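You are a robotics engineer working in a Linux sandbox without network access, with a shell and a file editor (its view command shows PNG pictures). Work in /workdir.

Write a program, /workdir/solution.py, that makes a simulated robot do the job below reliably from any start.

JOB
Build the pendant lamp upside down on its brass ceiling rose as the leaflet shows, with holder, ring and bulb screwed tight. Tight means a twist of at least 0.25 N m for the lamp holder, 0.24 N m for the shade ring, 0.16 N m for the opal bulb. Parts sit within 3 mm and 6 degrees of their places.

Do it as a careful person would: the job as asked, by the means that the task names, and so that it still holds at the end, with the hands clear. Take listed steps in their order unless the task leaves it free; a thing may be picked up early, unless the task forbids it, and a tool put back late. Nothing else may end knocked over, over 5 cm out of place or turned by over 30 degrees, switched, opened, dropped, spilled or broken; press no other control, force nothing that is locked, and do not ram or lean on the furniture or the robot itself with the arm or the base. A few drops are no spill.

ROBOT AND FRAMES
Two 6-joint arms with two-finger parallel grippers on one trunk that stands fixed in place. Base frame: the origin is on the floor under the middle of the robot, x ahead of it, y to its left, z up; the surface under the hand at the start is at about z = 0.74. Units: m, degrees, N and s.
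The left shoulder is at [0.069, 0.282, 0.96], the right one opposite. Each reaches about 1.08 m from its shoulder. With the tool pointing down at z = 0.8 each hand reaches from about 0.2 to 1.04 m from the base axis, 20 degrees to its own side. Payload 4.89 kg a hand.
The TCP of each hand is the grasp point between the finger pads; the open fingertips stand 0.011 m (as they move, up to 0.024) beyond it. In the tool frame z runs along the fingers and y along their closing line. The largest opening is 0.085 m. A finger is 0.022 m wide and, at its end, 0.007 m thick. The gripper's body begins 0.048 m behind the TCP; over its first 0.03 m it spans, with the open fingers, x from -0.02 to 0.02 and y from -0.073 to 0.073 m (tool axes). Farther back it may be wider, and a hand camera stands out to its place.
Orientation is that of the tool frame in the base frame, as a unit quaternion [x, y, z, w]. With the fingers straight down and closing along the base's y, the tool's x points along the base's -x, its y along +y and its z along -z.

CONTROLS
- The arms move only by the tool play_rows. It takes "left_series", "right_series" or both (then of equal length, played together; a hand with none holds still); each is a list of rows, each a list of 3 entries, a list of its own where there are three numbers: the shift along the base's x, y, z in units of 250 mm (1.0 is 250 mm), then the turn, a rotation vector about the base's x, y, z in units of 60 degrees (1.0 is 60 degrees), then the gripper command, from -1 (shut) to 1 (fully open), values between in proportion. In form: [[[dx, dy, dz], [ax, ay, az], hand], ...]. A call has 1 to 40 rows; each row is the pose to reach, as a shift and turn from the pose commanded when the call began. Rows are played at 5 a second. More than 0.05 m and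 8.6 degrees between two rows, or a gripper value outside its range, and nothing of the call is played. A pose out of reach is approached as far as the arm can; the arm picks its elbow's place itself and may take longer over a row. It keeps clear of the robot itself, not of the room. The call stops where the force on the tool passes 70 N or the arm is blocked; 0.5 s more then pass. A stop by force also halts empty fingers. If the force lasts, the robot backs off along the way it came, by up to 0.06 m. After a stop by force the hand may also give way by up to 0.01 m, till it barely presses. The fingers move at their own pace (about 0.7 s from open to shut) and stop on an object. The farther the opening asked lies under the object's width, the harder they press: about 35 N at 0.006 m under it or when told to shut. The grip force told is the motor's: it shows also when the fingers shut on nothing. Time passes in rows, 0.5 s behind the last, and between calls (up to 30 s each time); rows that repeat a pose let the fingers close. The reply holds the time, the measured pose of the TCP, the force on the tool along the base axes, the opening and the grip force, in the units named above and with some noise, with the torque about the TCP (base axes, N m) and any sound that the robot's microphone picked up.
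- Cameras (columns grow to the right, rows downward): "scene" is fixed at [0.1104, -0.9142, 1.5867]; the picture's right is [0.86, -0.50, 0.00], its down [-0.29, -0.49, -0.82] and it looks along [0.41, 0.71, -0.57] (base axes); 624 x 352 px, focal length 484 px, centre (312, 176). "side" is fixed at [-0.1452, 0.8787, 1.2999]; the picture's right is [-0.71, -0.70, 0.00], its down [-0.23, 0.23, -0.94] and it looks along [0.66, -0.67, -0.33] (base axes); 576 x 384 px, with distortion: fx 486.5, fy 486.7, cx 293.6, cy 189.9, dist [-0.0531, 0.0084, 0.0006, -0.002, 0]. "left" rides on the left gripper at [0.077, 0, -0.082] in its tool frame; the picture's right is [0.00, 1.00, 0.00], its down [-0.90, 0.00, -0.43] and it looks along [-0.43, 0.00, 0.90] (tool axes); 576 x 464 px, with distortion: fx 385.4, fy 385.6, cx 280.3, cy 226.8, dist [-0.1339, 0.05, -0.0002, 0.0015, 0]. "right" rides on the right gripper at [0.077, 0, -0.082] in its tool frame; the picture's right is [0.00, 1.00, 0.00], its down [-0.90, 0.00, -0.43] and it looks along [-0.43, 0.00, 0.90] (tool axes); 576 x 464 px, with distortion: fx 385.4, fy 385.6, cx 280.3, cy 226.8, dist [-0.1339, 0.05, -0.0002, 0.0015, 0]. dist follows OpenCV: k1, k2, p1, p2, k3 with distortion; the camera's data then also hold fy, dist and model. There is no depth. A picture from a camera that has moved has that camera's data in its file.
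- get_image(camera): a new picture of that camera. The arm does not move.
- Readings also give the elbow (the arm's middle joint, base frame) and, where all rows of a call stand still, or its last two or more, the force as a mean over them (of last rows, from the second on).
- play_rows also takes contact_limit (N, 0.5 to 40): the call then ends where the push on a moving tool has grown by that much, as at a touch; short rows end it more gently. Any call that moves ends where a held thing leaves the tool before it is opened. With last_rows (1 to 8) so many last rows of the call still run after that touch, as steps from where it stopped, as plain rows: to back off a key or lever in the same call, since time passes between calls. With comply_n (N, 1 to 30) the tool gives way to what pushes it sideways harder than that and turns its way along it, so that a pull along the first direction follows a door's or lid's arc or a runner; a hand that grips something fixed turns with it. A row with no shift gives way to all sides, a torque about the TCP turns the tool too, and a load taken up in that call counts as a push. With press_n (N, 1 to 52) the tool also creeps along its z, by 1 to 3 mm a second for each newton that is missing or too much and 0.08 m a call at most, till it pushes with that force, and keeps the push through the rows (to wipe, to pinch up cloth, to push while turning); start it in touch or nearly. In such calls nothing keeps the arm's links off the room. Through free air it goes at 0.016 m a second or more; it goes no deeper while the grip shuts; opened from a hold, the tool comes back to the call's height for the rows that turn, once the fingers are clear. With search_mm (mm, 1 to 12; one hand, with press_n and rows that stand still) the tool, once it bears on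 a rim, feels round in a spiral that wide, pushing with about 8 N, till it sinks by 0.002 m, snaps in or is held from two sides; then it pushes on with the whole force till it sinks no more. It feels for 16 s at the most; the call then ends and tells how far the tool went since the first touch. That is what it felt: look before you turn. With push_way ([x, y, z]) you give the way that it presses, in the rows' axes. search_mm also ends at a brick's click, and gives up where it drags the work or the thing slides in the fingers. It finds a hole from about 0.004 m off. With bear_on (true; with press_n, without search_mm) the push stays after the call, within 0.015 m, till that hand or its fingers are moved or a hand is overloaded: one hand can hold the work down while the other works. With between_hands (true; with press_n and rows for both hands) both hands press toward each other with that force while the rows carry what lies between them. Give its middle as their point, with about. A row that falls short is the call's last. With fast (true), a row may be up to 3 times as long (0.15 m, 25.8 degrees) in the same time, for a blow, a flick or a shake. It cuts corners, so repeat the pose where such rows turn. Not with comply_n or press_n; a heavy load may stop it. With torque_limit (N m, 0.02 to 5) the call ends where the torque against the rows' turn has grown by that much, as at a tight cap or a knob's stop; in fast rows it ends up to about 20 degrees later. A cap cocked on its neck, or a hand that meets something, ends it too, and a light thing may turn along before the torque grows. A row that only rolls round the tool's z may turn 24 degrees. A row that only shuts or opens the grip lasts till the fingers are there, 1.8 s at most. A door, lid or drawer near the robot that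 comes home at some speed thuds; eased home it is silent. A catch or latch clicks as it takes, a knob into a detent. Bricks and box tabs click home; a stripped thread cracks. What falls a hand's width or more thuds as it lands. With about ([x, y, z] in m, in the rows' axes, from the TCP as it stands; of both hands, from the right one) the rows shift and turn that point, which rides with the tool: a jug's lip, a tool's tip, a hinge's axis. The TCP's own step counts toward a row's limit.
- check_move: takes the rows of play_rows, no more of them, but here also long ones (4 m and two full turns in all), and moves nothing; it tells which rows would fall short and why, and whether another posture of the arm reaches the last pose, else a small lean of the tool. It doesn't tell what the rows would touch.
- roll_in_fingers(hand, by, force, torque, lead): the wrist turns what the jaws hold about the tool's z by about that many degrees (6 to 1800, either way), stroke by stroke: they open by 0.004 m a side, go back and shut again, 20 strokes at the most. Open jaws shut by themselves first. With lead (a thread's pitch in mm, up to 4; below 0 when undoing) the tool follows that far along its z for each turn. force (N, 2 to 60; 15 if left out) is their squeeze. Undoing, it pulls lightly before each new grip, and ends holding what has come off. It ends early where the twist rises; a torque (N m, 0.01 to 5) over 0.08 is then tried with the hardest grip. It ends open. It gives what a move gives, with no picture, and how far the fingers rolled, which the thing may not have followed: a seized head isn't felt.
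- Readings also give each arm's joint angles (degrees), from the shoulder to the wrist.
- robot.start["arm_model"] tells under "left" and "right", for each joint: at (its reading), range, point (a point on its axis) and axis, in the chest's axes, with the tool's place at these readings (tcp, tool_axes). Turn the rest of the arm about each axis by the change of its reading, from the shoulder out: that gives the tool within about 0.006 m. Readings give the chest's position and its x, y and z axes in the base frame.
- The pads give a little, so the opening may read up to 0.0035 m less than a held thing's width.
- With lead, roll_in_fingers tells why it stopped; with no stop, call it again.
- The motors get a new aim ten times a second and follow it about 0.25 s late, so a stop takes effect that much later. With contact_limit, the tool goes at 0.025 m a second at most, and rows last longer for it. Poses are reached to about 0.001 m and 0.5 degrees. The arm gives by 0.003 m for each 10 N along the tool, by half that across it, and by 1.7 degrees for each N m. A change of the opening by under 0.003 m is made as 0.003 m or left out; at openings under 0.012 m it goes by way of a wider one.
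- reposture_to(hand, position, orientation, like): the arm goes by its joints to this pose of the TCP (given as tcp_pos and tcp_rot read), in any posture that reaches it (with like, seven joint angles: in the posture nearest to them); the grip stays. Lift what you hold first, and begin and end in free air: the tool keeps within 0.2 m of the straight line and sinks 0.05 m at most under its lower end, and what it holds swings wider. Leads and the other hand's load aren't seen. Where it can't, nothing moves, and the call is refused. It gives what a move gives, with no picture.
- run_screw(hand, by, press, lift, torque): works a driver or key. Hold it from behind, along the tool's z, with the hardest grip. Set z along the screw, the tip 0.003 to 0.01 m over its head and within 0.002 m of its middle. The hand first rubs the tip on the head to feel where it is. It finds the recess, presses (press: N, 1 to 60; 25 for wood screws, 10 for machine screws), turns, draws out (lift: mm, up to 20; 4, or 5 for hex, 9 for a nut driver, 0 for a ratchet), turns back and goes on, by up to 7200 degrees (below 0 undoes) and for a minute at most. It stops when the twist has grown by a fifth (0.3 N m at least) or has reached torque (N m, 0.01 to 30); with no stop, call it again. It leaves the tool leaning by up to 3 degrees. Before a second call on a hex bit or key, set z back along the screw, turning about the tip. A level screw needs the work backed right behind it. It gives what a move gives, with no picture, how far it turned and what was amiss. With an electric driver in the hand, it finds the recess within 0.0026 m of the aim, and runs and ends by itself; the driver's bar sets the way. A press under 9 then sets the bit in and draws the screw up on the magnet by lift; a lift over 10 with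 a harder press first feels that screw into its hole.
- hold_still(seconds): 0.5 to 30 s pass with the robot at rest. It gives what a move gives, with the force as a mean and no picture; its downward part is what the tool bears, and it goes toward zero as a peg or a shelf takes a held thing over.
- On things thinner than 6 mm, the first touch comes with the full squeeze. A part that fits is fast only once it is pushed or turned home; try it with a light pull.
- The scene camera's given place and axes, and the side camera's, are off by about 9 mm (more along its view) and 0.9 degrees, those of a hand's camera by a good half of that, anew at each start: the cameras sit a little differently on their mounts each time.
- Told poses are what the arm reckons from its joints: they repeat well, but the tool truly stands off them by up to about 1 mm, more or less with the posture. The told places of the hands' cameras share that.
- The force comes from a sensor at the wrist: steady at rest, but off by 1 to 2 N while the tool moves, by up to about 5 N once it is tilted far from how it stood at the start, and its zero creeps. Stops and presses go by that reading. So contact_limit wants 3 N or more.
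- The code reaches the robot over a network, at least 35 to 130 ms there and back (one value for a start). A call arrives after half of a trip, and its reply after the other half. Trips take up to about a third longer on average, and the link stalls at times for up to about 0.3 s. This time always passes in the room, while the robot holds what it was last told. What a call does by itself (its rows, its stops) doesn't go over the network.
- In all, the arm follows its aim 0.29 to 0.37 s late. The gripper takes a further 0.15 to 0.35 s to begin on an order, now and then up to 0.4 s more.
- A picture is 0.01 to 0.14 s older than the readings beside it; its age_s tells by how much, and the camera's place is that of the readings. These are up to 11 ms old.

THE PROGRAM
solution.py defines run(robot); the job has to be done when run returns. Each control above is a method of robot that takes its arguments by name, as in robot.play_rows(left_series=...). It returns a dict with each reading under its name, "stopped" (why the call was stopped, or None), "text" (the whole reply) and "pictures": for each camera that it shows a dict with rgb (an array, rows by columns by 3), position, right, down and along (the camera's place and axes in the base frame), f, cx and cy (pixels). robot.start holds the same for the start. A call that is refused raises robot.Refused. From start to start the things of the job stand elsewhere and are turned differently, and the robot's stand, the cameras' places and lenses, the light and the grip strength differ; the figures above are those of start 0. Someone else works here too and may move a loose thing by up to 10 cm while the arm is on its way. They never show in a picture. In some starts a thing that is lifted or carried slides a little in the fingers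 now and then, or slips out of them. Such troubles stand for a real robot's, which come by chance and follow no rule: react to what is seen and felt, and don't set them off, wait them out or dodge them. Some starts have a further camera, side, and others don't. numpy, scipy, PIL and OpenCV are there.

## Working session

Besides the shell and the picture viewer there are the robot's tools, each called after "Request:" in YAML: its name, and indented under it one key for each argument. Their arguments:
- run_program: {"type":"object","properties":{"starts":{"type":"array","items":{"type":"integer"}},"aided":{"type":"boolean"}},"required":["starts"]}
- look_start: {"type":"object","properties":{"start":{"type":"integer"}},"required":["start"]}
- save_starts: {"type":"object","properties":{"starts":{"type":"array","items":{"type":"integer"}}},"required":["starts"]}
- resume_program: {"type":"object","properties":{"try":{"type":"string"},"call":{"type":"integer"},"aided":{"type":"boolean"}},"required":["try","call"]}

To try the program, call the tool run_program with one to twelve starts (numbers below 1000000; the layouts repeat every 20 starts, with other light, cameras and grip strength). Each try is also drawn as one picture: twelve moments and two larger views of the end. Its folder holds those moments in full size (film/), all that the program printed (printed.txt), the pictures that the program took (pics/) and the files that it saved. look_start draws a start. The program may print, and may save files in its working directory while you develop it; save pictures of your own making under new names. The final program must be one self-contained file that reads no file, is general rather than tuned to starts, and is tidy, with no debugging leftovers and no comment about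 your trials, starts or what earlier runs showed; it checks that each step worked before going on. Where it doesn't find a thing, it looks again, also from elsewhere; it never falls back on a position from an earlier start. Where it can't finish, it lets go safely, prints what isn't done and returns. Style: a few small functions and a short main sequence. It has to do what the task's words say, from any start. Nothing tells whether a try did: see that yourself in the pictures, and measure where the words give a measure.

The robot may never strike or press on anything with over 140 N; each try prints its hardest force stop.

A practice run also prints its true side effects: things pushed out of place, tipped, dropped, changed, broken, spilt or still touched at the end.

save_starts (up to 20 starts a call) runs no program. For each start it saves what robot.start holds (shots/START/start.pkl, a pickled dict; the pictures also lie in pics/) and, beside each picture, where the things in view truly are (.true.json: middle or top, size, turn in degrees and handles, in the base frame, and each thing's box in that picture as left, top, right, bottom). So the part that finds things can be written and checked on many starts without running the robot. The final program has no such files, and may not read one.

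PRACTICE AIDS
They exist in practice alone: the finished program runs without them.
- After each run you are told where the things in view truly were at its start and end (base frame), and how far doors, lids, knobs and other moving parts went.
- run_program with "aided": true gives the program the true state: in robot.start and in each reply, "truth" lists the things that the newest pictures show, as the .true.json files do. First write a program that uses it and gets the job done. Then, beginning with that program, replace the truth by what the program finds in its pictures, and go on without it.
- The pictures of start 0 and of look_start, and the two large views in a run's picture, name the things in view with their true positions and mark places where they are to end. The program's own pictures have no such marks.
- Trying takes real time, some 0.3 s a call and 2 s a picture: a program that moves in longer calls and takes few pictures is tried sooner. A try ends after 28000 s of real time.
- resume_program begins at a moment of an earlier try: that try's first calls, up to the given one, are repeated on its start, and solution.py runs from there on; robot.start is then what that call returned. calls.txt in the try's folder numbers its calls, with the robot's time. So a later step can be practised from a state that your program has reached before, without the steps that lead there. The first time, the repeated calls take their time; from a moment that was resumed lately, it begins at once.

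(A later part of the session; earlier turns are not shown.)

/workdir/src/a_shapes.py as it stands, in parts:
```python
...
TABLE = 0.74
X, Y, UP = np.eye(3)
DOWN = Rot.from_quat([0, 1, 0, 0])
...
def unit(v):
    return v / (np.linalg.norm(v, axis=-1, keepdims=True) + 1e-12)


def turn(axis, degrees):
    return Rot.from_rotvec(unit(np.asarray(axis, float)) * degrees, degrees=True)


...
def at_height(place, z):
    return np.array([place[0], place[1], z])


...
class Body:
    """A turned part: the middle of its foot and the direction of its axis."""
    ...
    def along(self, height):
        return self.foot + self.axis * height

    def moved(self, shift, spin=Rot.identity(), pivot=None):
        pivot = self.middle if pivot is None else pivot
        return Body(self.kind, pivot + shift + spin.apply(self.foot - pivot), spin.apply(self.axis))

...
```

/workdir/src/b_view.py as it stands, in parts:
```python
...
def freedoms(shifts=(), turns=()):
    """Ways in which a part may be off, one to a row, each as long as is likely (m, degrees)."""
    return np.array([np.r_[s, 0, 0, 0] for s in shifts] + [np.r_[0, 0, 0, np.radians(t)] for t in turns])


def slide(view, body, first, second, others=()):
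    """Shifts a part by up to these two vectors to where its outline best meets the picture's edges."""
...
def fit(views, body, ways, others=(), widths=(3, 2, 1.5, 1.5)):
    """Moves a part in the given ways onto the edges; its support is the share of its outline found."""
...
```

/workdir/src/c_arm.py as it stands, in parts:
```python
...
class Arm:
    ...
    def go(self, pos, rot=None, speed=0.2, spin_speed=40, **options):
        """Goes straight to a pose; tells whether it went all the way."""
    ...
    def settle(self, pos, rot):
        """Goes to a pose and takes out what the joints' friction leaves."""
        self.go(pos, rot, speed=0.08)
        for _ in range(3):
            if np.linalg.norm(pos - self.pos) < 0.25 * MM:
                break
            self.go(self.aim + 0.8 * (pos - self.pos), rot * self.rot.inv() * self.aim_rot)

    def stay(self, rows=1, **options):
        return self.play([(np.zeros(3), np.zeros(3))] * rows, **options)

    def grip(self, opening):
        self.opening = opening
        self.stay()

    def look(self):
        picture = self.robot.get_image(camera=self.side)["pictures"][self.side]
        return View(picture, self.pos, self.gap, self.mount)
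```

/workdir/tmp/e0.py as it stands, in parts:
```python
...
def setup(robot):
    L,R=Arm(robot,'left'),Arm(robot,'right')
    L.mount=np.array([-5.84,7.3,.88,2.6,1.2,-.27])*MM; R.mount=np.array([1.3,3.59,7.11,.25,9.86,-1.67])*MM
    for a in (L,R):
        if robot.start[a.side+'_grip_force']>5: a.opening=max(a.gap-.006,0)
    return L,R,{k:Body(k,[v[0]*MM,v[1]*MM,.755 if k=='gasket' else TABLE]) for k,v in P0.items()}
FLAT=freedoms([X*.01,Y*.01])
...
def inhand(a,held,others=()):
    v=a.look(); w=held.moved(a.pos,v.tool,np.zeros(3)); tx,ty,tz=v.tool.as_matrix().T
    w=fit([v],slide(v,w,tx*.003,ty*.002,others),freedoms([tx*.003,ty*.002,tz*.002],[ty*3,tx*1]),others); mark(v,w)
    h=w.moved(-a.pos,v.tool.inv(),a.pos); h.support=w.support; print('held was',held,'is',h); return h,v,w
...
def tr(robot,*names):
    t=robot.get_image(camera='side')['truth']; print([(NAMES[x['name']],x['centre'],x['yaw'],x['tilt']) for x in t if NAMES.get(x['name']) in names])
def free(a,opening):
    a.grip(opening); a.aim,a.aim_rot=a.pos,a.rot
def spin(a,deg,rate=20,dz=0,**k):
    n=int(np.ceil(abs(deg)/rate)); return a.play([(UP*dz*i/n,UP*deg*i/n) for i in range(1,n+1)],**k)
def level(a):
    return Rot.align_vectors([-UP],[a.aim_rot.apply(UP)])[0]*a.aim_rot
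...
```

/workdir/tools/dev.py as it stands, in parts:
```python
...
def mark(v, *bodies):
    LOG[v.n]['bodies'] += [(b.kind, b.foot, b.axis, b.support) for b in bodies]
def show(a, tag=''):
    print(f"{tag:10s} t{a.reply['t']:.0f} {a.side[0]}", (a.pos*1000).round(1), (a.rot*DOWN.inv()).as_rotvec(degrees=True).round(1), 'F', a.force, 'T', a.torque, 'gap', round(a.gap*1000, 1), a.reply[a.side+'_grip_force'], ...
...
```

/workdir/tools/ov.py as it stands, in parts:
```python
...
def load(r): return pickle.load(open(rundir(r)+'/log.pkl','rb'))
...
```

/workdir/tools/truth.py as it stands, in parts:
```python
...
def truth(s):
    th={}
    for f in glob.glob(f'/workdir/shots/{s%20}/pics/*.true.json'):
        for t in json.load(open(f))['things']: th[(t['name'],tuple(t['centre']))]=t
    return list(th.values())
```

```bash
cd /workdir && cat mk.sh last.sh tools/dev.py tools/ov.py tools/truth.py tools/mont.py tools/geo.py tmp/e0.py
```

```text
#!/bin/bash
cd /workdir; cat src/a_*.py src/b_*.py src/c_*.py "$@" tools/dev.py > solution.py; python3 -m py_compile solution.py
#!/bin/bash
cd /workdir; d=$(ls -d runs/* | tail -1); date; echo $d; cut -c1-${W:-200} $d/printed.txt | head -${N:-60}; n=$(basename $d | cut -c1-3); [ -n "$1" ] && python3 tools/ov.py $((10#$n)) "$@"; true

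# ---------------------------------------------------------------- development aids
import pickle, time
np.set_printoptions(suppress=True, precision=4, linewidth=200)
LOG = []
_look = Arm.look
def _logged_look(self):
    v = _look(self); v.n = len(LOG)
    LOG.append(dict(picture=v.picture, tcp=v.tcp, gap=v.gap, mount=self.mount.copy(), side=self.side, t=self.reply['t'], bodies=[]))
    return v
Arm.look = _logged_look
def mark(v, *bodies):
    LOG[v.n]['bodies'] += [(b.kind, b.foot, b.axis, b.support) for b in bodies]
def show(a, tag=''):
    print(f"{tag:10s} t{a.reply['t']:.0f} {a.side[0]}", (a.pos*1000).round(1), (a.rot*DOWN.inv()).as_rotvec(degrees=True).round(1), 'F', a.force, 'T', a.torque, 'gap', round(a.gap*1000, 1), a.reply[a.side+'_grip_force'], 'w', a.wrist, (a.reply['stopped'] or '').replace('stopped in row','stop').replace(' hand)',')').split(';')[0][:90], extra(a.reply))
def extra(r):
    return ' | '.join(l for l in r['text'].split('\n') if not l.startswith(('left_', 'right_', 't:', 'chest', 'stopped')) and 'joints allow' not in l)
Body.__repr__ = lambda b: f"<{b.kind} {(b.foot*1000).round(1)} ax {b.axis.round(3)} s{b.support:.2f}>"
_run = run
def run(robot):
    try:
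        _run(robot)
    finally:
        pickle.dump(LOG, open('log.pkl', 'wb'))
        print(' '*2100)
import sys,pickle,glob,numpy as np,cv2
from mont import mont
src=''.join(open(f).read() for f in sorted(glob.glob('/workdir/src/[ab]*.py'))); exec(src)
def rundir(r): return sorted(glob.glob('/workdir/runs/%03d_*'%int(r)))[-1]
def load(r): return pickle.load(open(rundir(r)+'/log.pkl','rb'))
def view(e): return View(e['picture'],e['tcp'],e['gap'],e['mount'])
def draw(e,n='',bodies=None,sc=1,dots=True):
    v=view(e); im=cv2.resize(e['picture']['rgb'][...,::-1].copy(),None,fx=sc,fy=sc,interpolation=cv2.INTER_CUBIC if sc>1 else cv2.INTER_AREA)
    B=bodies if bodies is not None else [Body(*b[:3]) for b in e['bodies']]
    if dots:
        cs,_=cv2.findContours(v.open.astype(np.uint8),cv2.RETR_LIST,cv2.CHAIN_APPROX_SIMPLE); cv2.drawContours(im,[(c*sc).astype(int) for c in cs],-1,(120,60,0))
        for b in B:
            for u in v.lines(b,[o for o in B if o is not b and o.kind!=b.kind])[1]:
                x,y=np.round((u+.5)*sc-.5).astype(int)
                if 0<=y<im.shape[0] and 0<=x<im.shape[1]: im[y,x]=(255,0,255)
    im=im[::-1,::-1].copy(); cv2.putText(im,f"{n} {e['side'][0]} t{e['t']:.0f}",(5,im.shape[0]-8),0,.5,(0,255,255)); return im
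if __name__=='__main__':
    L=load(sys.argv[1]); sc=float(sys.argv[2]); cols=int(sys.argv[3]); idx=[int(i) for i in sys.argv[4:]] or range(len(L))
    mont([draw(L[i],i%len(L),sc=abs(sc),dots=sc>0) for i in idx],cols,'/workdir/tmp/a.png')
import json,glob
def truth(s):
    th={}
    for f in glob.glob(f'/workdir/shots/{s%20}/pics/*.true.json'):
        for t in json.load(open(f))['things']: th[(t['name'],tuple(t['centre']))]=t
    return list(th.values())
import sys,cv2,numpy as np
def mont(ims,cols,out,scale=1):
    ims=[cv2.resize(i,None,fx=scale,fy=scale,interpolation=cv2.INTER_AREA if scale<1 else cv2.INTER_CUBIC) if scale!=1 else i for i in ims]
    h=max(i.shape[0] for i in ims);w=max(i.shape[1] for i in ims)
    rows=(len(ims)+cols-1)//cols
    M=np.zeros((rows*h,cols*w,3),np.uint8)
    for k,i in enumerate(ims):
        r,c=divmod(k,cols); M[r*h:r*h+i.shape[0],c*w:c*w+i.shape[1]]=i
    cv2.imwrite(out,M)
if __name__=='__main__':
    out,cols,scale=sys.argv[1],int(sys.argv[2]),float(sys.argv[3])
    mont([cv2.imread(f) for f in sys.argv[4:]],cols,out,scale)
import numpy as np, cv2, pickle, sys
from scipy.spatial.transform import Rotation as Rot
from scipy.optimize import least_squares
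from mont import mont
np.set_printoptions(suppress=True,precision=2,linewidth=200)
MOUNT=np.array([[0,1,0],[-0.9027,0,-0.4303],[-0.4303,0,0.9027]]).T
class View:
    def __init__(s,p,usetcp=True):
        s.p=p; s.R0=Rot.from_matrix(np.c_[p['right'],p['down'],p['along']]).as_matrix()
        s.c0=p['tcp']+s.R0@MOUNT.T@[0.077,0,-0.081] if usetcp else p['position']
        s.img=cv2.GaussianBlur(np.sqrt(p['rgb'].astype(np.float32)+4),(0,0),0.7); s.set(np.zeros(6))
    def set(s,m):
        s.R=s.R0@Rot.from_rotvec(m[3:]).as_matrix(); s.c=s.c0+s.R0@m[:3]
    def proj(s,P):
        q=(P-s.c)@s.R; x,y=q[...,0]/q[...,2],q[...,1]/q[...,2]; k1,k2,p1,p2,k3=s.p['dist']; r=x*x+y*y; g=1+r*(k1+r*(k2+r*k3))
        return np.stack([(x*g+2*p1*x*y+p2*(r+2*x*x))*s.p['f']+s.p['cx'],(y*g+p1*(r+2*y*y)+2*p2*x*y)*s.p['fy']+s.p['cy']],-1)
# r,z,crease
PROF={
'brass ceiling rose':[(0,0,0),(54.5,0,0),(55,11.5,1),(45,15,0),(33,17.5,0),(22,19,1),(20,22,1),(4.9,22,0),(4.9,97.5,0),(4,99,1),(0,99,0)],
'brass collar':[(5.5,0,0),(18,0.5,0),(18,15,0),(17.2,16,1),(6,16,0),(5.4,15,1)],
'walnut sleeve':[(5.5,0,0),(14,0.5,0),(14,33.7,1),(5.5,33.5,1)],
'knurled spacer':[(5.5,0,0),(11.3,0.7,0),(11.3,13,0),(10.5,14,0),(5.5,13.5,1)],
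'brass gallery':[(6,0,0),(29,2,0),(29,20,1),(27,20,1),(27,2,0),(6,2,1)],
'lamp holder':[(0,0,0),(18.5,1,0),(18.5,21,0),(28,21,0),(28,25,1),(19,25,0),(19,54,0),(16.5,56,0),(13.4,56,1),(13.4,35.5,0),(3.8,35.5,1),(0,35.5,0)],
'shade ring':[(20,0,0),(26,0.8,0),(26,14.7,1),(20,14.7,1)],
'shade gasket':[(20.3,0,0),(28,0,0),(28,4,1),(20.3,4,1)],
'green glass shade':[(20.5,0,0),(40,0,0),(58,6,0),(73,15.5,0),(79,27,0),(80.3,48,1),(76.8,48,1),(75.5,30,0),(69,18,0),(56,9,0),(40,3.7,0),(20.5,3.7,1)],
'opal bulb':[(0,0,0),(10,0,0),(12.7,1,0),(12.7,19.5,1),(13.8,20,0),(15.4,25,0),(22.5,41,0),(24,51,0),(20.3,63,0),(12,71.3,0),(0,74,0)],
'bulb holder':[(13.5,0,0),(60,0,-1),(60,24,-1),(13.5,24,1)],
}
def frame(ax):
    ax=ax/np.linalg.norm(ax); u=np.cross([0.3,1,0.01],ax);u/=np.linalg.norm(u); return np.c_[u,np.cross(ax,u),ax]
def inside(prof):
    M=np.zeros((440,360),np.uint8); cv2.fillPoly(M,[np.round(prof[:,:2]*4+[0,8]).astype(np.int32)],1)
    M=cv2.erode(M,np.ones((3,3),np.uint8))
    return lambda P:M[np.clip(np.round(P[...,2]*4+8),0,439).astype(int),np.clip(np.round(np.hypot(P[...,0],P[...,1])*4),0,359).astype(int)]>0
def samples(prof,cam):
    n=len(prof); out=[]; nx=np.roll(prof,-1,0); d=nx-prof; rho=np.hypot(*cam[:2]); phi=np.arctan2(cam[1],cam[0])
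    face=lambda i,a:d[i,1]*(rho*np.cos(a-phi)-prof[i,0])-d[i,0]*(cam[2]-prof[i,1])
    for i in range(n):
        r,z,cr=prof[i]
        if r>0 and cr>=0:
            a=np.linspace(0,2*np.pi,int(20+r*3),endpoint=False); f0,f1=face(i-1,a)>0,face(i,a)>0
            for t in a[(f0!=f1)|(f0&(cr>0))]: out.append((i,0,t,0))
        if abs(d[i,1])>1e-6 and r+nx[i,0]>0 and cr>=0:
            c=(d[i,0]*(cam[2]-z)/d[i,1]+r)/rho
            if abs(c)<1:
                m=max(1,int(np.hypot(*d[i,:2])/2))
                for t in (np.arange(m)+.5)/m:
                    for sg in(1,-1): out.append((i,t,phi+sg*np.arccos(c),1))
    S=np.array(out); P,T=pts(prof,S); v=cam-P; v/=np.linalg.norm(v,axis=1)[:,None]
    return S[~inside(prof)(P[:,None]+v[:,None]*np.arange(1,170,.7)[:,None]).any(1)]
def pts(prof,S):
    i=S[:,0].astype(int); d=(np.roll(prof,-1,0)-prof)[i]; q=prof[i]+d*S[:,1:2]; c,s=np.cos(S[:,2]),np.sin(S[:,2])
    T=np.where(S[:,3:4]>0,np.c_[d[:,0]*c,d[:,0]*s,d[:,1]],np.c_[-s,c,0*c])
    return np.c_[q[:,0]*c,q[:,0]*s,q[:,1]],T/np.linalg.norm(T,axis=1)[:,None]
def edges(v,u,n,w):
    o=np.arange(-w-1,w+1.01,.25); q=(u[:,None]+n[:,None]*o[:,None]).astype(np.float32)
    c=cv2.remap(v.img,q[...,0],q[...,1],cv2.INTER_CUBIC); g=np.linalg.norm(c[:,4:]-c[:,:-4],axis=2); o=o[2:-2]
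    pk=(g[:,1:-1]>=g[:,:-2])&(g[:,1:-1]>g[:,2:]); k=(pk*g[:,1:-1]*np.exp(-.5*(o[1:-1]/w)**2*2)).argmax(1)+1; j=np.arange(len(u))
    a,b,cc=g[j,k-1],g[j,k],g[j,k+1]
    return o[k]+.125*(a-cc)/np.minimum(a-2*b+cc,-1e-6)*pk.any(1),b*pk.any(1)
def solve(L,truth,usetcp,free,show=None):
    V=[View(p,usetcp) for p in L]; prof={k:np.array(v,float) for k,v in PROF.items()}
    keys=sorted({(p['tag'],p['hand']) for p in L}); names=sorted(PROF)
    x={('m','left'):np.array([-5.37,6.86,.39,1.33,-.34,.75]),('m','right'):np.array([1.29,3.59,6.95,.24,9.87,-1.45])}
    for k in keys: x[k]=np.array(truth[k[0]]['centre'][:2])*1000
    x['opal bulb','right']=np.array([535,-256,752.5,90,77])
    for n in names: x['p',n]=np.zeros(prof[n][:,:2].size)
    def pose(x,k):
        if k[0]=='opal bulb':
            a,t=np.radians(x[k][3:]); return x[k][:3]/1000,frame(np.array([np.cos(a)*np.sin(t),np.sin(a)*np.sin(t),np.cos(t)]))
        return np.r_[x[k]/1000,truth[k[0]]['foot_top_z'][0]+x['z',k[1]][0]/1000],np.eye(3)
    x['z','left']=np.zeros(1);x['z','right']=np.zeros(1)
    def pr(x,n):
        q=prof[n].copy(); dq=x['p',n].reshape(-1,2); q[:,0]+=dq[:,0]*(q[:,0]>0); q[:,1]+=dq[:,1]; return q
    for it,w in enumerate([3,2,2,2,2,1.5,1.5]):
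        obs=[]
        for v in V:
            k=(v.p['tag'],v.p['hand']); v.set(x['m',k[1]]/1000); o,F=pose(x,k); q=pr(x,k[0]); S=samples(q,(v.c-o)@F*1000); P,T=pts(q,S)
            u=v.proj(o+P@F.T/1000); t=v.proj(o+(P+.1*T)@F.T/1000)-u; n=t[:,::-1]*[1,-1]/np.linalg.norm(t,axis=1)[:,None]
            d,g=edges(v,u,n,w); obs.append((v,k,S,u+n*d[:,None],n,np.minimum(g/.6,1),u))
        act=[k for k in x if k[0]!='p' or (free and it>=4)]; sp=np.cumsum([len(x[k]) for k in act])[:-1]
        def res(z,per=False):
            y=dict(x); y.update(zip(act,np.split(z,sp))); r=[]
            for v,k,S,e,n,wt,_ in obs:
                v.set(y['m',k[1]]/1000); o,F=pose(y,k); r.append(((v.proj(o+pts(pr(y,k[0]),S)[0]@F.T/1000)-e)*n).sum(1)*wt)
            if per: return r
            return np.concatenate(r+[y[k]*1.5 for k in act if k[0]=='p'])
        s=least_squares(res,np.concatenate([x[k] for k in act]),loss='soft_l1',f_scale=max(.3,w/8),max_nfev=6); x.update(zip(act,np.split(s.x,sp)))
    r=res(s.x,True); print('median',np.median(abs(np.concatenate(r))),s.cost)
    for k in x:
        if k[0]=='p':
            if free: print(repr(k[1])+':',[(round(float(a),1),round(float(b),1),int(c)) for a,b,c in pr(x,k[1])],',')
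        elif k[0] in truth and k[0]!='opal bulb': print(k,x[k]-np.array(truth[k[0]]['centre'][:2])*1000)
        else: print(k,x[k])
    ims=[]
    for v,k,S,e,n,wt,u in obs:
        c=(u.min(0)+u.max(0))/2; sc=300/(np.ptp(u,axis=0).max()+14); A=np.array([[-sc,0,150+c[0]*sc],[0,-sc,150+c[1]*sc]])
        im=cv2.warpAffine(v.p['rgb'][...,::-1].copy(),A,(300,300),flags=cv2.INTER_CUBIC)
        for q in u@A[:,:2].T+A[:,2]: cv2.circle(im,tuple(np.round(q).astype(int)),1,(255,0,255),-1)
        ims.append(im)
    mont(ims[1:33:3]+ims[2:33:3],6,'tmp/a.png')
if __name__=='__main__':
    import json
    L=pickle.load(open('runs/003_start0/log.pkl','rb')); truth={t['name']:t for t in json.load(open('shots/0/pics/000_scene.true.json'))['things']}
    solve(L,truth,False,False);solve(L,truth,True,False);solve(L,truth,True,True)
NAMES={'brass ceiling rose':'rose','brass collar':'collar','walnut sleeve':'sleeve','knurled spacer':'spacer','brass gallery':'gallery','lamp holder':'holder','shade ring':'ring','shade gasket':'gasket','green glass shade':'shade','opal bulb':'bulb','bulb holder':'block'}
P0={'rose':(707,-62),'collar':(547,11),'sleeve':(785,295),'spacer':(641,339),'gallery':(633,101),'gasket':(761,101),'shade':(734,-273),'holder':(590,266),'ring':(532,115),'block':(565,-310)}
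def setup(robot):
    L,R=Arm(robot,'left'),Arm(robot,'right')
    L.mount=np.array([-5.84,7.3,.88,2.6,1.2,-.27])*MM; R.mount=np.array([1.3,3.59,7.11,.25,9.86,-1.67])*MM
    for a in (L,R):
        if robot.start[a.side+'_grip_force']>5: a.opening=max(a.gap-.006,0)
    return L,R,{k:Body(k,[v[0]*MM,v[1]*MM,.755 if k=='gasket' else TABLE]) for k,v in P0.items()}
FLAT=freedoms([X*.01,Y*.01])
def park(a): a.go(at_height(a.aim,1.0)); a.go(np.array([.55,.45 if a.side=='left' else -.45,1.0]),DOWN)
def pick(a,b,tip,width,rot=DOWN,squeeze=.007):
    a.opening=min(width+.025,.085)
    a.go(at_height(a.aim,.95)); a.go(at_height(b.foot,.95),rot); a.go(at_height(b.foot,b.foot[2]+b.height+.045))
    v=a.look(); b=fit([v],slide(v,b,X*.005,Y*.005),FLAT); mark(v,b); print(b)
    a.settle(b.foot+UP*(tip+tip_reach(width)),rot); show(a,'at'); a.grip(width-squeeze); a.stay(2); show(a,'grip')
    held=b.moved(-a.pos,a.rot.inv(),a.pos)
    a.go(a.aim+UP*.03,speed=.08); a.stay(2); show(a,'lift')
    return inhand(a,held)[0]
def inhand(a,held,others=()):
    v=a.look(); w=held.moved(a.pos,v.tool,np.zeros(3)); tx,ty,tz=v.tool.as_matrix().T
    w=fit([v],slide(v,w,tx*.003,ty*.002,others),freedoms([tx*.003,ty*.002,tz*.002],[ty*3,tx*1]),others); mark(v,w)
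    h=w.moved(-a.pos,v.tool.inv(),a.pos); h.support=w.support; print('held was',held,'is',h); return h,v,w
Z3=np.zeros(3)
def tr(robot,*names):
    t=robot.get_image(camera='side')['truth']; print([(NAMES[x['name']],x['centre'],x['yaw'],x['tilt']) for x in t if NAMES.get(x['name']) in names])
def free(a,opening):
    a.grip(opening); a.aim,a.aim_rot=a.pos,a.rot
def spin(a,deg,rate=20,dz=0,**k):
    n=int(np.ceil(abs(deg)/rate)); return a.play([(UP*dz*i/n,UP*deg*i/n) for i in range(1,n+1)],**k)
def level(a):
    return Rot.align_vectors([-UP],[a.aim_rot.apply(UP)])[0]*a.aim_rot
def onto(a,h,rose,stack,top,seat,rot,hover=.015):
    a.go(at_height(a.aim,TABLE+top+.02-rot.apply(h.foot)[2])); a.go(rose.along(top+.02)-rot.apply(h.foot),rot)
    a.settle(rose.along(top+hover)-rot.apply(h.foot),rot)
    h,v,w=inhand(a,h,stack); r=fit([v],rose,FLAT,[w]+stack); q=fit([v],stack[0],FLAT,[w]+stack[1:]); mark(v,r,q); print(r,q)
    if r.support<.5: r=Body('rose',at_height(q.foot,TABLE))
    a.settle(r.along(top+.002)-rot.apply(h.foot),rot); show(a,'over')
    for z in (top-.008,seat-.001):
        ok=a.go(at_height(a.aim,TABLE+z-rot.apply(h.foot)[2]),speed=.015,contact_limit=4); show(a,'down'); print('foot z',a.pos[2]+rot.apply(h.foot)[2]-TABLE)
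        inhand(a,h,stack)
        if not ok: break
```

```bash
cd /workdir && cat tmp/e1.py; echo ------; cat tmp/e2.py; echo -----; cat tmp/e3.py; echo; cat tools/lib0.py; cat shots/0/pics/000_scene.true.json | python3 -m json.tool --compact | head -c 4000; tail -5 runs/010_start0/calls.txt; ls runs/010_start0 runs/011_start0
```

```text
def run(robot):
    L,R,B=setup(robot); park(R); rose=B['rose']; stack=[]
    for k,tip,seat in (('collar',.008,.022),('sleeve',.015,.038),('spacer',.004,.072),('gallery',.006,.086),('holder',.034,.089)):
        b=B[k]; width=.039 if k=='holder' else 2*b.radius
        h=pick(L,b,tip,width)
        L.go(at_height(L.aim,.94)); L.go(at_height(rose.foot,.94))
        L.settle(rose.along(.115)-DOWN.apply(h.foot),DOWN); show(L,'over')
        h,v,w=inhand(L,h); r=fit([v],rose,FLAT,[w]+stack); mark(v,r); print(r)
        L.settle(r.along(.101)-DOWN.apply(h.foot),DOWN); show(L,'over')
        L.go(L.aim-UP*.01,speed=.01,contact_limit=4); show(L,'enter')
        if not L.reply['stopped']:
            L.go(at_height(L.aim,TABLE+seat-.002-DOWN.apply(h.foot)[2]),speed=.025,contact_limit=4); show(L,'down')
        print('foot z',L.pos[2]+DOWN.apply(h.foot)[2]-TABLE)
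        if k=='holder': break
        L.grip(width+.015); L.go(at_height(L.aim,.92)); stack.append(Body(k,r.along(seat)))
    L.look()
------
def run(robot):
    L,R,B=setup(robot); a=L; c=a.pos.copy()
    for s in range(9):
        ok=spin(a,-160-a.wrist,12,press_n=5,torque_limit=.1); show(a,'turn'); z=a.pos[2]
        tr(robot,'rose','holder')
        free(a,.05); a.go(at_height(c,z)); spin(a,150-a.wrist); a.settle(at_height(c,z),level(a)); a.grip(.03)
        if not ok: break
    show(a,'again')
    for i in range(14):
        spin(a,-4,2,press_n=5 if i<7 else 25); show(a,'tight')
        if i in(6,13): tr(robot,'rose','holder')
        if a.torque[2]>.6: break
    tr(robot,'rose','holder')
-----
def run(robot):
    L,R,B=setup(robot); a=L; park(R); rot=turn(UP,-20)*DOWN; b=B['gasket']; ty=rot.apply(Y)
    def see(b):
        a.opening=.075; a.go(b.foot+UP*.055,rot); a.stay(3); v=a.look(); b=fit([v],slide(v,b,X*.008,Y*.008),freedoms([X*.005,Y*.005,UP*.0001],[X*5,Y*5])); print(b); return b
    a.go(at_height(b.foot,.9),rot)
    for depth,g in ((-.002,0),(-.001,0),(0,0),(.0006,0),(0,.005)):
        b=see(b); a.opening=.019; p=b.foot+UP*(depth+tip_reach(.008))+ty*.0235; a.go(p+UP*.012); a.stay(3); a.settle(p,rot); a.grip(g); a.stay(2); show(a,f'wall{depth}')
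        a.go(a.aim+UP*.015,speed=.05); a.stay(20); show(a,'up'); h=inhand(a,b.moved(-p,a.rot.inv(),p))[0]; a.go(p,speed=.03); a.grip(.019); a.go(a.aim+UP*.02)
    for g in (.052,.05,.047):
        b=see(b); p=b.foot+UP*(-.005+tip_reach(.054)); a.settle(p,rot); a.grip(g); a.stay(2); show(a,f'out{g}')
        a.go(a.aim+UP*.004,speed=.05); a.stay(20); show(a,'up'); h=inhand(a,b.moved(-p,a.rot.inv(),p))[0]; tr(robot,'gasket'); a.go(p,speed=.03); a.grip(.07); a.go(a.aim+UP*.02)
    b=see(b); a.opening=.019; p=b.foot+UP*(-.0005+tip_reach(.008))+ty*.0235; a.go(p+UP*.012); a.stay(3); a.settle(p,rot); a.grip(0); a.go(a.aim+UP*.04)
    q=np.array([.69,.23,TABLE]); a.go(a.aim+at_height(q-b.foot,0)); a.go(at_height(a.aim,.76),contact_limit=3); a.grip(.019); a.go(a.aim+UP*.02); b=Body('gasket',q)
    for press in (0,4):
        b=see(b); a.opening=.019; p=b.foot+UP*(tip_reach(.008))+ty*.0235; a.go(p+UP*.012); a.stay(3); a.settle(p+UP*.002,rot); a.go(p-UP*.003,speed=.008,contact_limit=3); show(a,'touch'); a.opening=0
        a.stay(8,**({'press_n':press} if press else {})); show(a,'table')
        a.go(p+UP*.015,speed=.05); a.stay(20); show(a,'up'); h=inhand(a,b.moved(-p,a.rot.inv(),p))[0]; a.go(p+UP*.005,speed=.03); a.grip(.019); a.go(a.aim+UP*.02)

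import numpy as np, cv2, pickle
from scipy.spatial.transform import Rotation as Rot
np.set_printoptions(suppress=True,precision=4,linewidth=200)
DOWN=Rot.from_quat([0,1,0,0])
def rz(a): return Rot.from_euler('z',a,degrees=True)
def ry(a): return Rot.from_euler('y',a,degrees=True)
def rx(a): return Rot.from_euler('x',a,degrees=True)
class Bot:
    def __init__(s,robot):
        s.r=robot; s.last=robot.start; s.grip={h:(1.0 if s.last[h+'_grip_force']<5 and s.last[h+'_finger_gap']>0.08 else (-1.0 if s.last[h+'_grip_force']>=5 else s.last[h+'_finger_gap']/0.0425-1)) for h in('left','right')}
    def pos(s,h): return np.array(s.last[h+'_tcp_pos'])
    def rot(s,h): return Rot.from_quat(s.last[h+'_tcp_rot'])
    def show(s,h,tag=''):
        l=s.last; print(tag,'t',l['t'],s.pos(h),(s.rot(h)*DOWN.inv()).as_rotvec(degrees=True).round(1),'F',l[h+'_wrist_force'],'T',l[h+'_ft_torque'],'gap',l[h+'_finger_gap'],l[h+'_grip_force'],'j7',l[h+'_joint angles'][-1],l['stopped'])
    def play(s,h,rows,**k):
        s.last=s.r.play_rows(**{h+'_series':rows},**k); return s.last
    def move(s,h,p=None,R=None,step=0.045,astep=8,**k):
        p=s.pos(h) if p is None else np.array(p,float); R=s.rot(h) if R is None else R
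        while True:
            d=p-s.pos(h); w=(R*s.rot(h).inv()).as_rotvec(degrees=True)
            n=int(max(np.ceil(np.linalg.norm(d)/step),np.ceil(np.linalg.norm(w)/astep),1))
            rows=[[list(d*(i+1)/n/.25),list(w*(i+1)/n/60),s.grip[h]] for i in range(min(n,40))]
            s.play(h,rows,**k)
            if n<=40 or s.last['stopped']: return s.last
    def jaw(s,h,gap,n=1):
        s.grip[h]=float(np.clip(gap/0.0425-1,-1,1)); return s.play(h,[[[0,0,0],[0,0,0],s.grip[h]]]*n)
    def cam_at(s,h,target,R,dist):
        along=R.apply([-0.4306,0,0.9026]); c=np.array(target)-along*dist
        return s.move(h,c-R.apply([0.077,0,-0.082]),R)
    def pic(s,c):
        r=s.r.get_image(camera=c); return r
    def true(s,name,r=None):
        return [t for t in (r or s.r.start)['truth'] if t['name']==name]
{"time_s":0.0,"things":[{"name":"brass ceiling rose","centre":[0.707,-0.062,0.789],"size":[0.11,0.11,0.099],"yaw":-17.0,"tilt":0,"foot_top_z":[0.74,0.839],"box":[318,177,359,220]},{"name":"brass collar","centre":[0.547,0.011,0.748],"size":[0.036,0.036,0.016],"yaw":63.0,"tilt":0,"foot_top_z":[0.74,0.756],"box":[268,202,281,215]},{"name":"walnut sleeve","centre":[0.785,0.295,0.757],"size":[0.028,0.028,0.034],"yaw":-116.0,"tilt":0,"foot_top_z":[0.74,0.774],"box":[296,130,304,143]},{"name":"knurled spacer","centre":[0.641,0.339,0.747],"size":[0.023,0.023,0.014],"yaw":-71.0,"tilt":0,"foot_top_z":[0.74,0.754],"box":[252,141,259,148]},{"name":"brass gallery","centre":[0.633,0.101,0.75],"size":[0.058,0.058,0.02],"yaw":-91.0,"tilt":0,"foot_top_z":[0.74,0.76],"box":[277,173,297,190]},{"name":"shade gasket","centre":[0.793,0.187,0.757],"size":[0.056,0.053,0.004],"yaw":-110.0,"tilt":0,"foot_top_z":[0.755,0.759],"box":[310,146,328,157]},{"name":"shade gasket","centre":[0.761,0.101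,0.757],"size":[0.056,0.053,0.004],"yaw":-110.0,"tilt":0,"foot_top_z":[0.755,0.759],"box":[315,162,334,173]},{"name":"green glass shade","centre":[0.734,-0.273,0.764],"size":[0.16,0.16,0.048],"yaw":-11.0,"tilt":0,"foot_top_z":[0.74,0.788],"box":[362,215,430,268]},{"name":"lamp holder","centre":[0.59,0.266,0.768],"size":[0.056,0.056,0.056],"yaw":88.0,"tilt":0,"foot_top_z":[0.74,0.796],"box":[241,143,259,164]},{"name":"shade ring","centre":[0.532,0.115,0.747],"size":[0.052,0.052,0.015],"yaw":-116.0,"tilt":0,"foot_top_z":[0.74,0.755],"box":[244,183,263,198]},{"name":"opal bulb","centre":[0.535,-0.22,0.761],"size":[0.047,0.047,0.074],"yaw":-105.0,"tilt":77,"foot_top_z":[0.728,0.793],"box":[301,246,326,276]},{"name":"bulb holder","centre":[0.565,-0.31,0.752],"size":[0.08,0.08,0.024],"yaw":-90.0,"tilt":0,"foot_top_z":[0.74,0.764],"box":[321,262,370,306]},{"name":"gasket holder","centre":[0.777,0.144,0.747],"size":[0.17,0.08,0.015],"yaw":-110.0,"tilt":0,"foot_top_z":[0.74,0.755],"box":[305,147,340,181]}]}
407 570.8 s play_rows
408 572.1 s play_rows
409 572.2 s get_image
410 573.1 s play_rows
411 576.7 s play_rows
runs/010_start0:
calls.txt
film
film.png
log.pkl
pics
printed.txt
solution.py

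runs/011_start0:
calls.txt
film
film.png
log.pkl
pics
printed.txt
solution.py
```

View /workdir/start0/pics/000_scene.png

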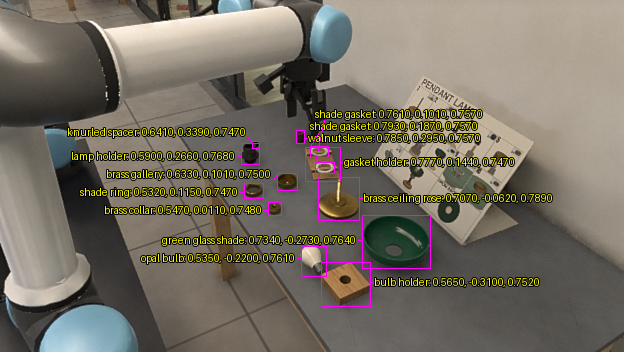

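```bash
cd /workdir && python3 -c "
import pickle,numpy as np
np.set_printoptions(suppress=True,precision=4)
s=pickle.load(open('shots/0/start.pkl','rb'))
print(s.keys())
print(s['arm_model'])
print(s['text'][:3000])
"; python3 - <<'E'
import sys; sys.path.insert(0,'/workdir/tools')
from truth import truth
for s in range(20):
    print(s,' '.join(f"{t['name'].split()[-1][:6] if t['name']!='bulb holder' else 'block'}({t['centre'][0]*1000:.0f},{t['centre'][1]*1000:.0f})" for t in sorted(truth(s),key=lambda t:t['name'])))
E
```

```text
dict_keys(['stopped', 'text', 't', 'left_tcp_pos', 'left_tcp_rot', 'left_wrist_force', 'left_ft_torque', 'left_finger_gap', 'left_grip_force', 'left_joint angles', 'left_elbow', 'right_tcp_pos', 'right_tcp_rot', 'right_wrist_force', 'right_ft_torque', 'right_finger_gap', 'right_grip_force', 'right_joint angles', 'right_elbow', 'chest position', 'chest axes', 'pictures', 'arm_model'])
{'left': {'at': [-3.58, 2.74, 0.0, 95.2, 97.92, 89.99, -3.59], 'range': [[-170.0, 170.0], [-95.0, 112.0], [0.0, 0.0], [2.0, 164.0], [-66.0, 273.0], [-170.0, 170.0], [-175.0, 175.0]], 'point': [[0.06, 0.42, 0.0], [0.0686, 0.2823, 0.0], [0.0686, 0.2823, 0.0], [0.0807, 0.4143, 0.4245], [0.4682, 0.4385, 0.3703], [0.4761, 0.3118, 0.3703], [0.5759, 0.318, 0.2703]], 'axis': [[0.0, 0.0, -1.0], [-0.0624, 0.998, 0.0], [0.0, 0.0, 0.0], [-0.0624, 0.998, 0.0], [0.0624, -0.998, 0.0], [0.998, 0.0624, -0.0004], [0.0004, 0.0001, 1.0]], 'slides': [False, False, False, False, False, False, False], 'tcp': [0.5758, 0.318, 0.1282], 'tool_axes': [[-1.0, 0.0003, 0.0004], [0.0003, 1.0, -0.0001], [-0.0004, -0.0001, -1.0]]}, 'right': {'at': [13.94, 4.54, 0.0, 90.89, 95.48, 89.95, 13.99], 'range': [[-170.0, 170.0], [-95.0, 112.0], [0.0, 0.0], [2.0, 164.0], [-66.0, 273.0], [-170.0, 170.0],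 [-175.0, 175.0]], 'point': [[0.06, -0.42, 0.0], [0.0268, -0.2861, 0.0], [0.0268, -0.2861, 0.0], [0.091, -0.4051, 0.4237], [0.4697, -0.3111, 0.3866], [0.4391, -0.1878, 0.3866], [0.5362, -0.1636, 0.2867]], 'axis': [[0.0, 0.0, 1.0], [-0.2409, 0.9706, 0.0], [0.0, 0.0, 0.0], [-0.2409, 0.9706, 0.0], [0.2409, -0.9706, 0.0], [-0.9706, -0.2409, -0.0008], [0.0006, 0.0011, -1.0]], 'slides': [False, False, False, False, False, False, False], 'tcp': [0.5363, -0.1635, 0.1446], 'tool_axes': [[-1.0, 0.0009, -0.0006], [0.0009, 1.0, 0.0011], [0.0006, 0.0011, -1.0]]}}
t: 0.0
left_tcp_pos: [0.576, 0.318, 1.0883]
left_tcp_rot: [0.0, 1.0, 0.0, 0.0]
left_wrist_force: [0.0, 0.0, 0.0]
left_ft_torque: [0.0, 0.0, 0.0]
left_finger_gap: 0.0853
left_grip_force: 0.0
left_joint angles: [-3.6, 2.7, 0.0, 95.2, 97.9, 90.0, -3.6]
left_elbow: [0.0809, 0.4139, 1.385]
right_tcp_pos: [0.5363, -0.1635, 1.1046]
right_tcp_rot: [0.001, 1.0, 0.001, 0.0]
right_wrist_force: [0.0, 0.0, 0.0]
right_ft_torque: [0.0, 0.0, 0.0]
right_finger_gap: 0.0853
right_grip_force: 0.1
right_joint angles: [13.9, 4.5, 0.0, 90.9, 95.5, 89.9, 14.0]
right_elbow: [0.0911, -0.4049, 1.384]
chest position: [0.0, 0.0002, 0.96]
chest axes: [[1.0, -0.0002, 0.0], [0.0002, 1.0, 0.0], [0.0, 0.0, 1.0]]
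0 rose(707,-62) collar(547,11) galler(633,101) block(565,-310) holder(777,144) shade(734,-273) spacer(641,339) holder(590,266) bulb(535,-220) gasket(793,187) gasket(761,101) ring(532,115) sleeve(785,295)
1 rose(748,65) collar(709,181) galler(875,101) block(665,-260) holder(841,266) shade(863,-184) spacer(967,188) holder(706,280) bulb(677,-164) gasket(832,311) gasket(850,221) ring(608,-118) sleeve(577,100)
2 rose(674,-86) collar(610,134) galler(769,402) block(665,-260) shade(834,-350) spacer(711,205) holder(767,70) bulb(835,-104) gasket(884,228) gasket(887,136) ring(865,19) sleeve(760,263)
3 rose(744,62) collar(868,211) galler(919,26) block(665,-160) shade(808,-246) spacer(607,228) holder(672,387) bulb(679,-275) gasket(911,392) gasket(887,303) ring(607,2) sleeve(754,272)
4 rose(800,97) collar(916,-1) galler(683,237) block(665,-210) shade(809,-168) spacer(636,323) holder(590,193) bulb(642,26) gasket(888,347) gasket(879,256) ring(923,159) sleeve(970,313)
5 rose(526,-74) collar(667,34) galler(505,395) block(565,-210) shade(794,-202) spacer(558,327) holder(649,460) bulb(616,-291) gasket(795,314) gasket(841,235) ring(828,55) sleeve(532,247)
6 rose(629,155) collar(748,434) galler(771,247) block(665,-210) shade(803,33) spacer(660,324) holder(783,354) bulb(644,-48) gasket(878,282) gasket(880,190) ring(904,-161) sleeve(895,422)
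7 rose(783,-21) collar(750,327) galler(594,48) block(565,-310) holder(793,171) shade(744,-286) spacer(646,223) holder(536,200) bulb(545,-121) leafle(1011,-96) gasket(782,216) gasket(804,127) ring(577,-411) sleeve(638,-133)
8 rose(798,-11) collar(523,237) galler(556,9) block(565,-210) holder(646,219) shade(732,-197) spacer(571,419) holder(656,-40) bulb(499,-172) gasket(671,257) gasket(620,181) ring(532,-91) sleeve(501,135)
9 rose(844,40) collar(740,65) galler(710,-10) block(615,-210) holder(715,277) shade(831,-164) spacer(894,332) holder(642,419) bulb(702,-182) gasket(714,323) gasket(716,231) ring(601,-3) sleeve(907,153)
10 rose(686,88) collar(506,-5) galler(656,308) block(565,-160) holder(760,355) shade(746,-83) spacer(611,202) holder(522,363) bulb(593,-65) gasket(761,401) gasket(758,309) ring(546,275) sleeve(552,63)
11 rose(709,-4) collar(911,48) galler(593,62) block(665,-310) shade(858,-379) spacer(728,257) holder(629,244) bulb(735,-114) gasket(853,231) gasket(854,139) ring(870,-47) sleeve(974,143)
12 rose(812,-80) collar(551,163) galler(642,-100) block(615,-310) holder(813,165) shade(845,-362) spacer(579,224) holder(547,-84) bulb(566,-215) gasket(830,207) gasket(796,122) ring(662,108) sleeve(634,24)
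13 rose(748,-24) collar(757,93) galler(716,350) block(665,-310) shade(850,-302) spacer(641,114) holder(723,255) bulb(628,-188) gasket(914,222) gasket(926,131) ring(618,-90) sleeve(611,251)
14 rose(800,-7) collar(598,125) galler(581,230) block(615,-310) shade(826,-268) spacer(650,230) holder(691,82) bulb(684,-34) gasket(835,205) gasket(805,118) ring(684,-152) sleeve(605,-174)
15 rose(736,-30) collar(853,86) galler(632,264) block(615,-260) holder(819,221) shade(793,-249) spacer(588,64) holder(549,169) bulb(624,-165) gasket(839,263) gasket(800,179) ring(865,-82) sleeve(603,333)
16 rose(688,103) collar(650,202) galler(513,364) block(565,-160) shade(737,-150) spacer(703,208) holder(529,214) bulb(571,-80) gasket(809,373) gasket(804,281) ring(539,51) sleeve(595,353)
17 rose(694,-58) collar(680,135) galler(805,259) block(615,-360) holder(840,94) shade(803,-417) spacer(549,-15) holder(609,217) bulb(766,-249) gasket(846,139) gasket(834,48) ring(618,-219) sleeve(615,89)
18 rose(844,-84) collar(677,-174) galler(705,-76) block(665,-360) holder(931,112) shade(875,-337) spacer(758,201) holder(793,58) bulb(687,-518) gasket(934,158) gasket(929,66) ring(611,-88) sleeve(830,133)
19 rose(734,-111) collar(555,126) galler(644,113) block(565,-310) holder(790,112) shade(814,-308) spacer(723,280) holder(521,337) bulb(628,-406) gasket(801,157) gasket(779,68) ring(544,-202) sleeve(559,56)
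```

```bash
cd /workdir && cat > tmp/e4.py <<'E'

def run(robot):
    L,R,B=setup(robot); a=R
    ax=turn(UP,89.8).apply(turn(Y,77.4).apply(UP)); b=Body('bulb',[.5351,-.2559,.7528],ax)
    a.opening=.075
    blk=B['block']; a.go(blk.foot+UP*.09,DOWN); v=a.look(); blk=fit([v],slide(v,blk,X*.005,Y*.005),FLAT); mark(v,blk); print(blk)
    a.go(b.middle+UP*.1); v=a.look(); b=fit([v],b,freedoms([X*.005,Y*.005],[UP*5])); mark(v,b); print(b)
    h=unit(at_height(b.axis,0)); side=np.cross(UP,h); yaw=np.degrees(np.arctan2(h[1],h[0]))
    rot=turn(side,40)*turn(UP,yaw)*DOWN; p=b.along(.0515)-rot.apply(UP)*.008
    a.go(p+UP*.1,rot); a.go(p+UP*.04); a.go(p,contact_limit=4); show(a,'at'); a.grip(.044); a.stay(2); show(a,'grip')
    held=b.moved(-a.pos,a.rot.inv(),a.pos)
    a.go(a.aim+UP*.08,speed=.08); a.stay(2); show(a,'lift'); held,v,w=inhand(a,held)
    rot2=turn(UP,-yaw)*Rot.align_vectors([UP],[w.axis])[0]*rot
    a.go(blk.along(.05)-rot2.apply(held.foot),rot2); a.settle(blk.along(.036)-rot2.apply(held.foot),rot2); show(a,'over')
    held,v,w=inhand(a,held); q=fit([v],blk,FLAT,[w]); mark(v,q); print(q,w)
    a.settle(blk.along(.026)-rot2.apply(held.foot),rot2)
    a.go(blk.along(-.002)-rot2.apply(held.foot),speed=.015,contact_limit=4); show(a,'down'); print('foot z',a.pos[2]+rot2.apply(held.foot)[2]-TABLE)
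    print(inhand(a,held,[blk])[2]); a.grip(.07); a.go(a.aim+UP*.07); tr(robot,'bulb','block')
    b=Body('bulb',blk.foot); vs=[]
    for y in (80,0):
        a.go(blk.along(.125),turn(UP,y)*DOWN); vs.append(a.look())
    b=fit(vs,b,freedoms([X*.003,Y*.003,UP*.003],[X*3,Y*3]),[blk]); print(b); mark(vs[0],b,blk); mark(vs[1],b,blk)
    a.settle(b.along(.0515+.004),DOWN); a.grip(.044); a.stay(2); show(a,'grip'); held=b.moved(-a.pos,a.rot.inv(),a.pos)
    a.go(a.aim+UP*.05,speed=.05); a.stay(2); show(a,'lift'); held,v,w=inhand(a,held)
    rose=Body('rose',[.708,-.061,TABLE]); hol=Body('holder',rose.along(.089)); st=[Body('shade',rose.along(.118)),Body('ring',rose.along(.1255))]
    a.go(at_height(a.aim,.99)); a.go(at_height(rose.foot,.99)); a.settle(rose.along(.165)-DOWN.apply(held.foot),DOWN)
    held,v,w=inhand(a,held,st); q=[fit([v],o,FLAT,[w]+[x for x in [hol]+st if x is not o]) for o in [hol]+st]; mark(v,*q); print(q)
    a.settle(at_height(q[0].foot,TABLE+.147)-DOWN.apply(held.foot),DOWN)
    a.go(a.aim-UP*.025,speed=.01,contact_limit=4); show(a,'down'); print('foot z',a.pos[2]+DOWN.apply(held.foot)[2]-TABLE); inhand(a,held,[hol]); tr(robot,'bulb','holder')
    c=a.pos.copy()
    for s in range(7):
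        ok=spin(a,-(160-a.wrist),12,press_n=5,torque_limit=.1); show(a,'turn'); z=a.pos[2]
        tr(robot,'rose','bulb')
        free(a,.06); a.go(at_height(c,z)); spin(a,150+a.wrist); a.settle(at_height(c,z),level(a)); a.grip(.044)
        if not ok: break
    show(a,'again')
    for i in range(14):
        spin(a,-4,2,press_n=8); show(a,'tight')
        if a.torque[2]>.3: break
    tr(robot,'rose','bulb'); free(a,.07); a.go(a.aim+UP*.05); a.look()
E
./mk.sh tmp/e0.py tmp/e4.py
```

```text
(no output)
```

Request:
resume_program:
  try: "010_start0"
  call: 411
  aided: true

```text
start 0: the program ran to its end; ended at 729 s after 106 calls; force stops 0; side effects: none; picture: runs/012_start0/film.png
truly, at the start (base frame, m): brass ceiling rose middle [0.707, -0.062, 0.789], turned -17.0 degrees; brass collar middle [0.547, 0.011, 0.748], turned 63.0 degrees; walnut sleeve middle [0.785, 0.295, 0.757], turned -116.0 degrees; knurled spacer middle [0.641, 0.339, 0.747], turned -71.0 degrees; brass gallery middle [0.633, 0.101, 0.75], turned -91.0 degrees; shade gasket middle [0.793, 0.187, 0.757], turned -110.0 degrees; shade gasket middle [0.761, 0.101, 0.757], turned -110.0 degrees; green glass shade middle [0.734, -0.273, 0.764], turned -11.0 degrees; lamp holder middle [0.59, 0.266, 0.768], turned 88.0 degrees; shade ring middle [0.532, 0.115, 0.747], turned -116.0 degrees; opal bulb middle [0.535, -0.22, 0.761], turned -105.0 degrees; bulb holder middle [0.565, -0.31, 0.752], turned -90.0 degrees; gasket holder middle [0.777, 0.144, 0.747], turned -110.0 degrees
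truly, at the end (base frame, m): brass ceiling rose middle [0.711, -0.063, 0.789], turned -56.0 degrees; brass collar middle [0.711, -0.062, 0.77], turned 28.0 degrees; walnut sleeve middle [0.71, -0.063, 0.795], turned -152.0 degrees; knurled spacer middle [0.71, -0.063, 0.819], turned -108.0 degrees; brass gallery middle [0.711, -0.062, 0.836], turned -132.0 degrees; shade gasket middle [0.711, -0.062, 0.856], turned -123.0 degrees; shade gasket middle [0.766, 0.107, 0.757], turned -115.0 degrees; green glass shade middle [0.711, -0.062, 0.882], turned -42.0 degrees; lamp holder middle [0.711, -0.063, 0.857], turned 32.0 degrees; shade ring middle [0.711, -0.063, 0.873], turned -147.0 degrees; opal bulb middle [0.711, -0.063, 0.904], turned 158.0 degrees; gasket holder middle [0.784, 0.15, 0.747], turned -110.0 degrees; pendant leaflet middle [1.002, -0.141, 0.873], turned -94.0 degrees; bulb holder middle [0.565, -0.311, 0.752], turned -90.0 degrees
0.9  1.1  8.7] T [-0.26 -0.02  0.26] gap 47.3 18.1 w -126.8  
tight      t725 r [709.7 -61.4 901.9] [ -0.6   0.3 141.1] F [ 0.5 -0.2  7.5] T [-0.21  0.08  0.3 ] gap 46.8 18.0 w -122.5  
tight      t726 r [709.6 -61.3 901.9] [ -0.3   0.1 137.4] F [-0.6  0.1  8.4] T [-0.17  0.08  0.33] gap 46.8 17.9 w -118.8  
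[('rose', [0.711, -0.063, 0.789], -56.0, 0), ('bulb', [0.711, -0.063, 0.904], 158.0, 0)]
```

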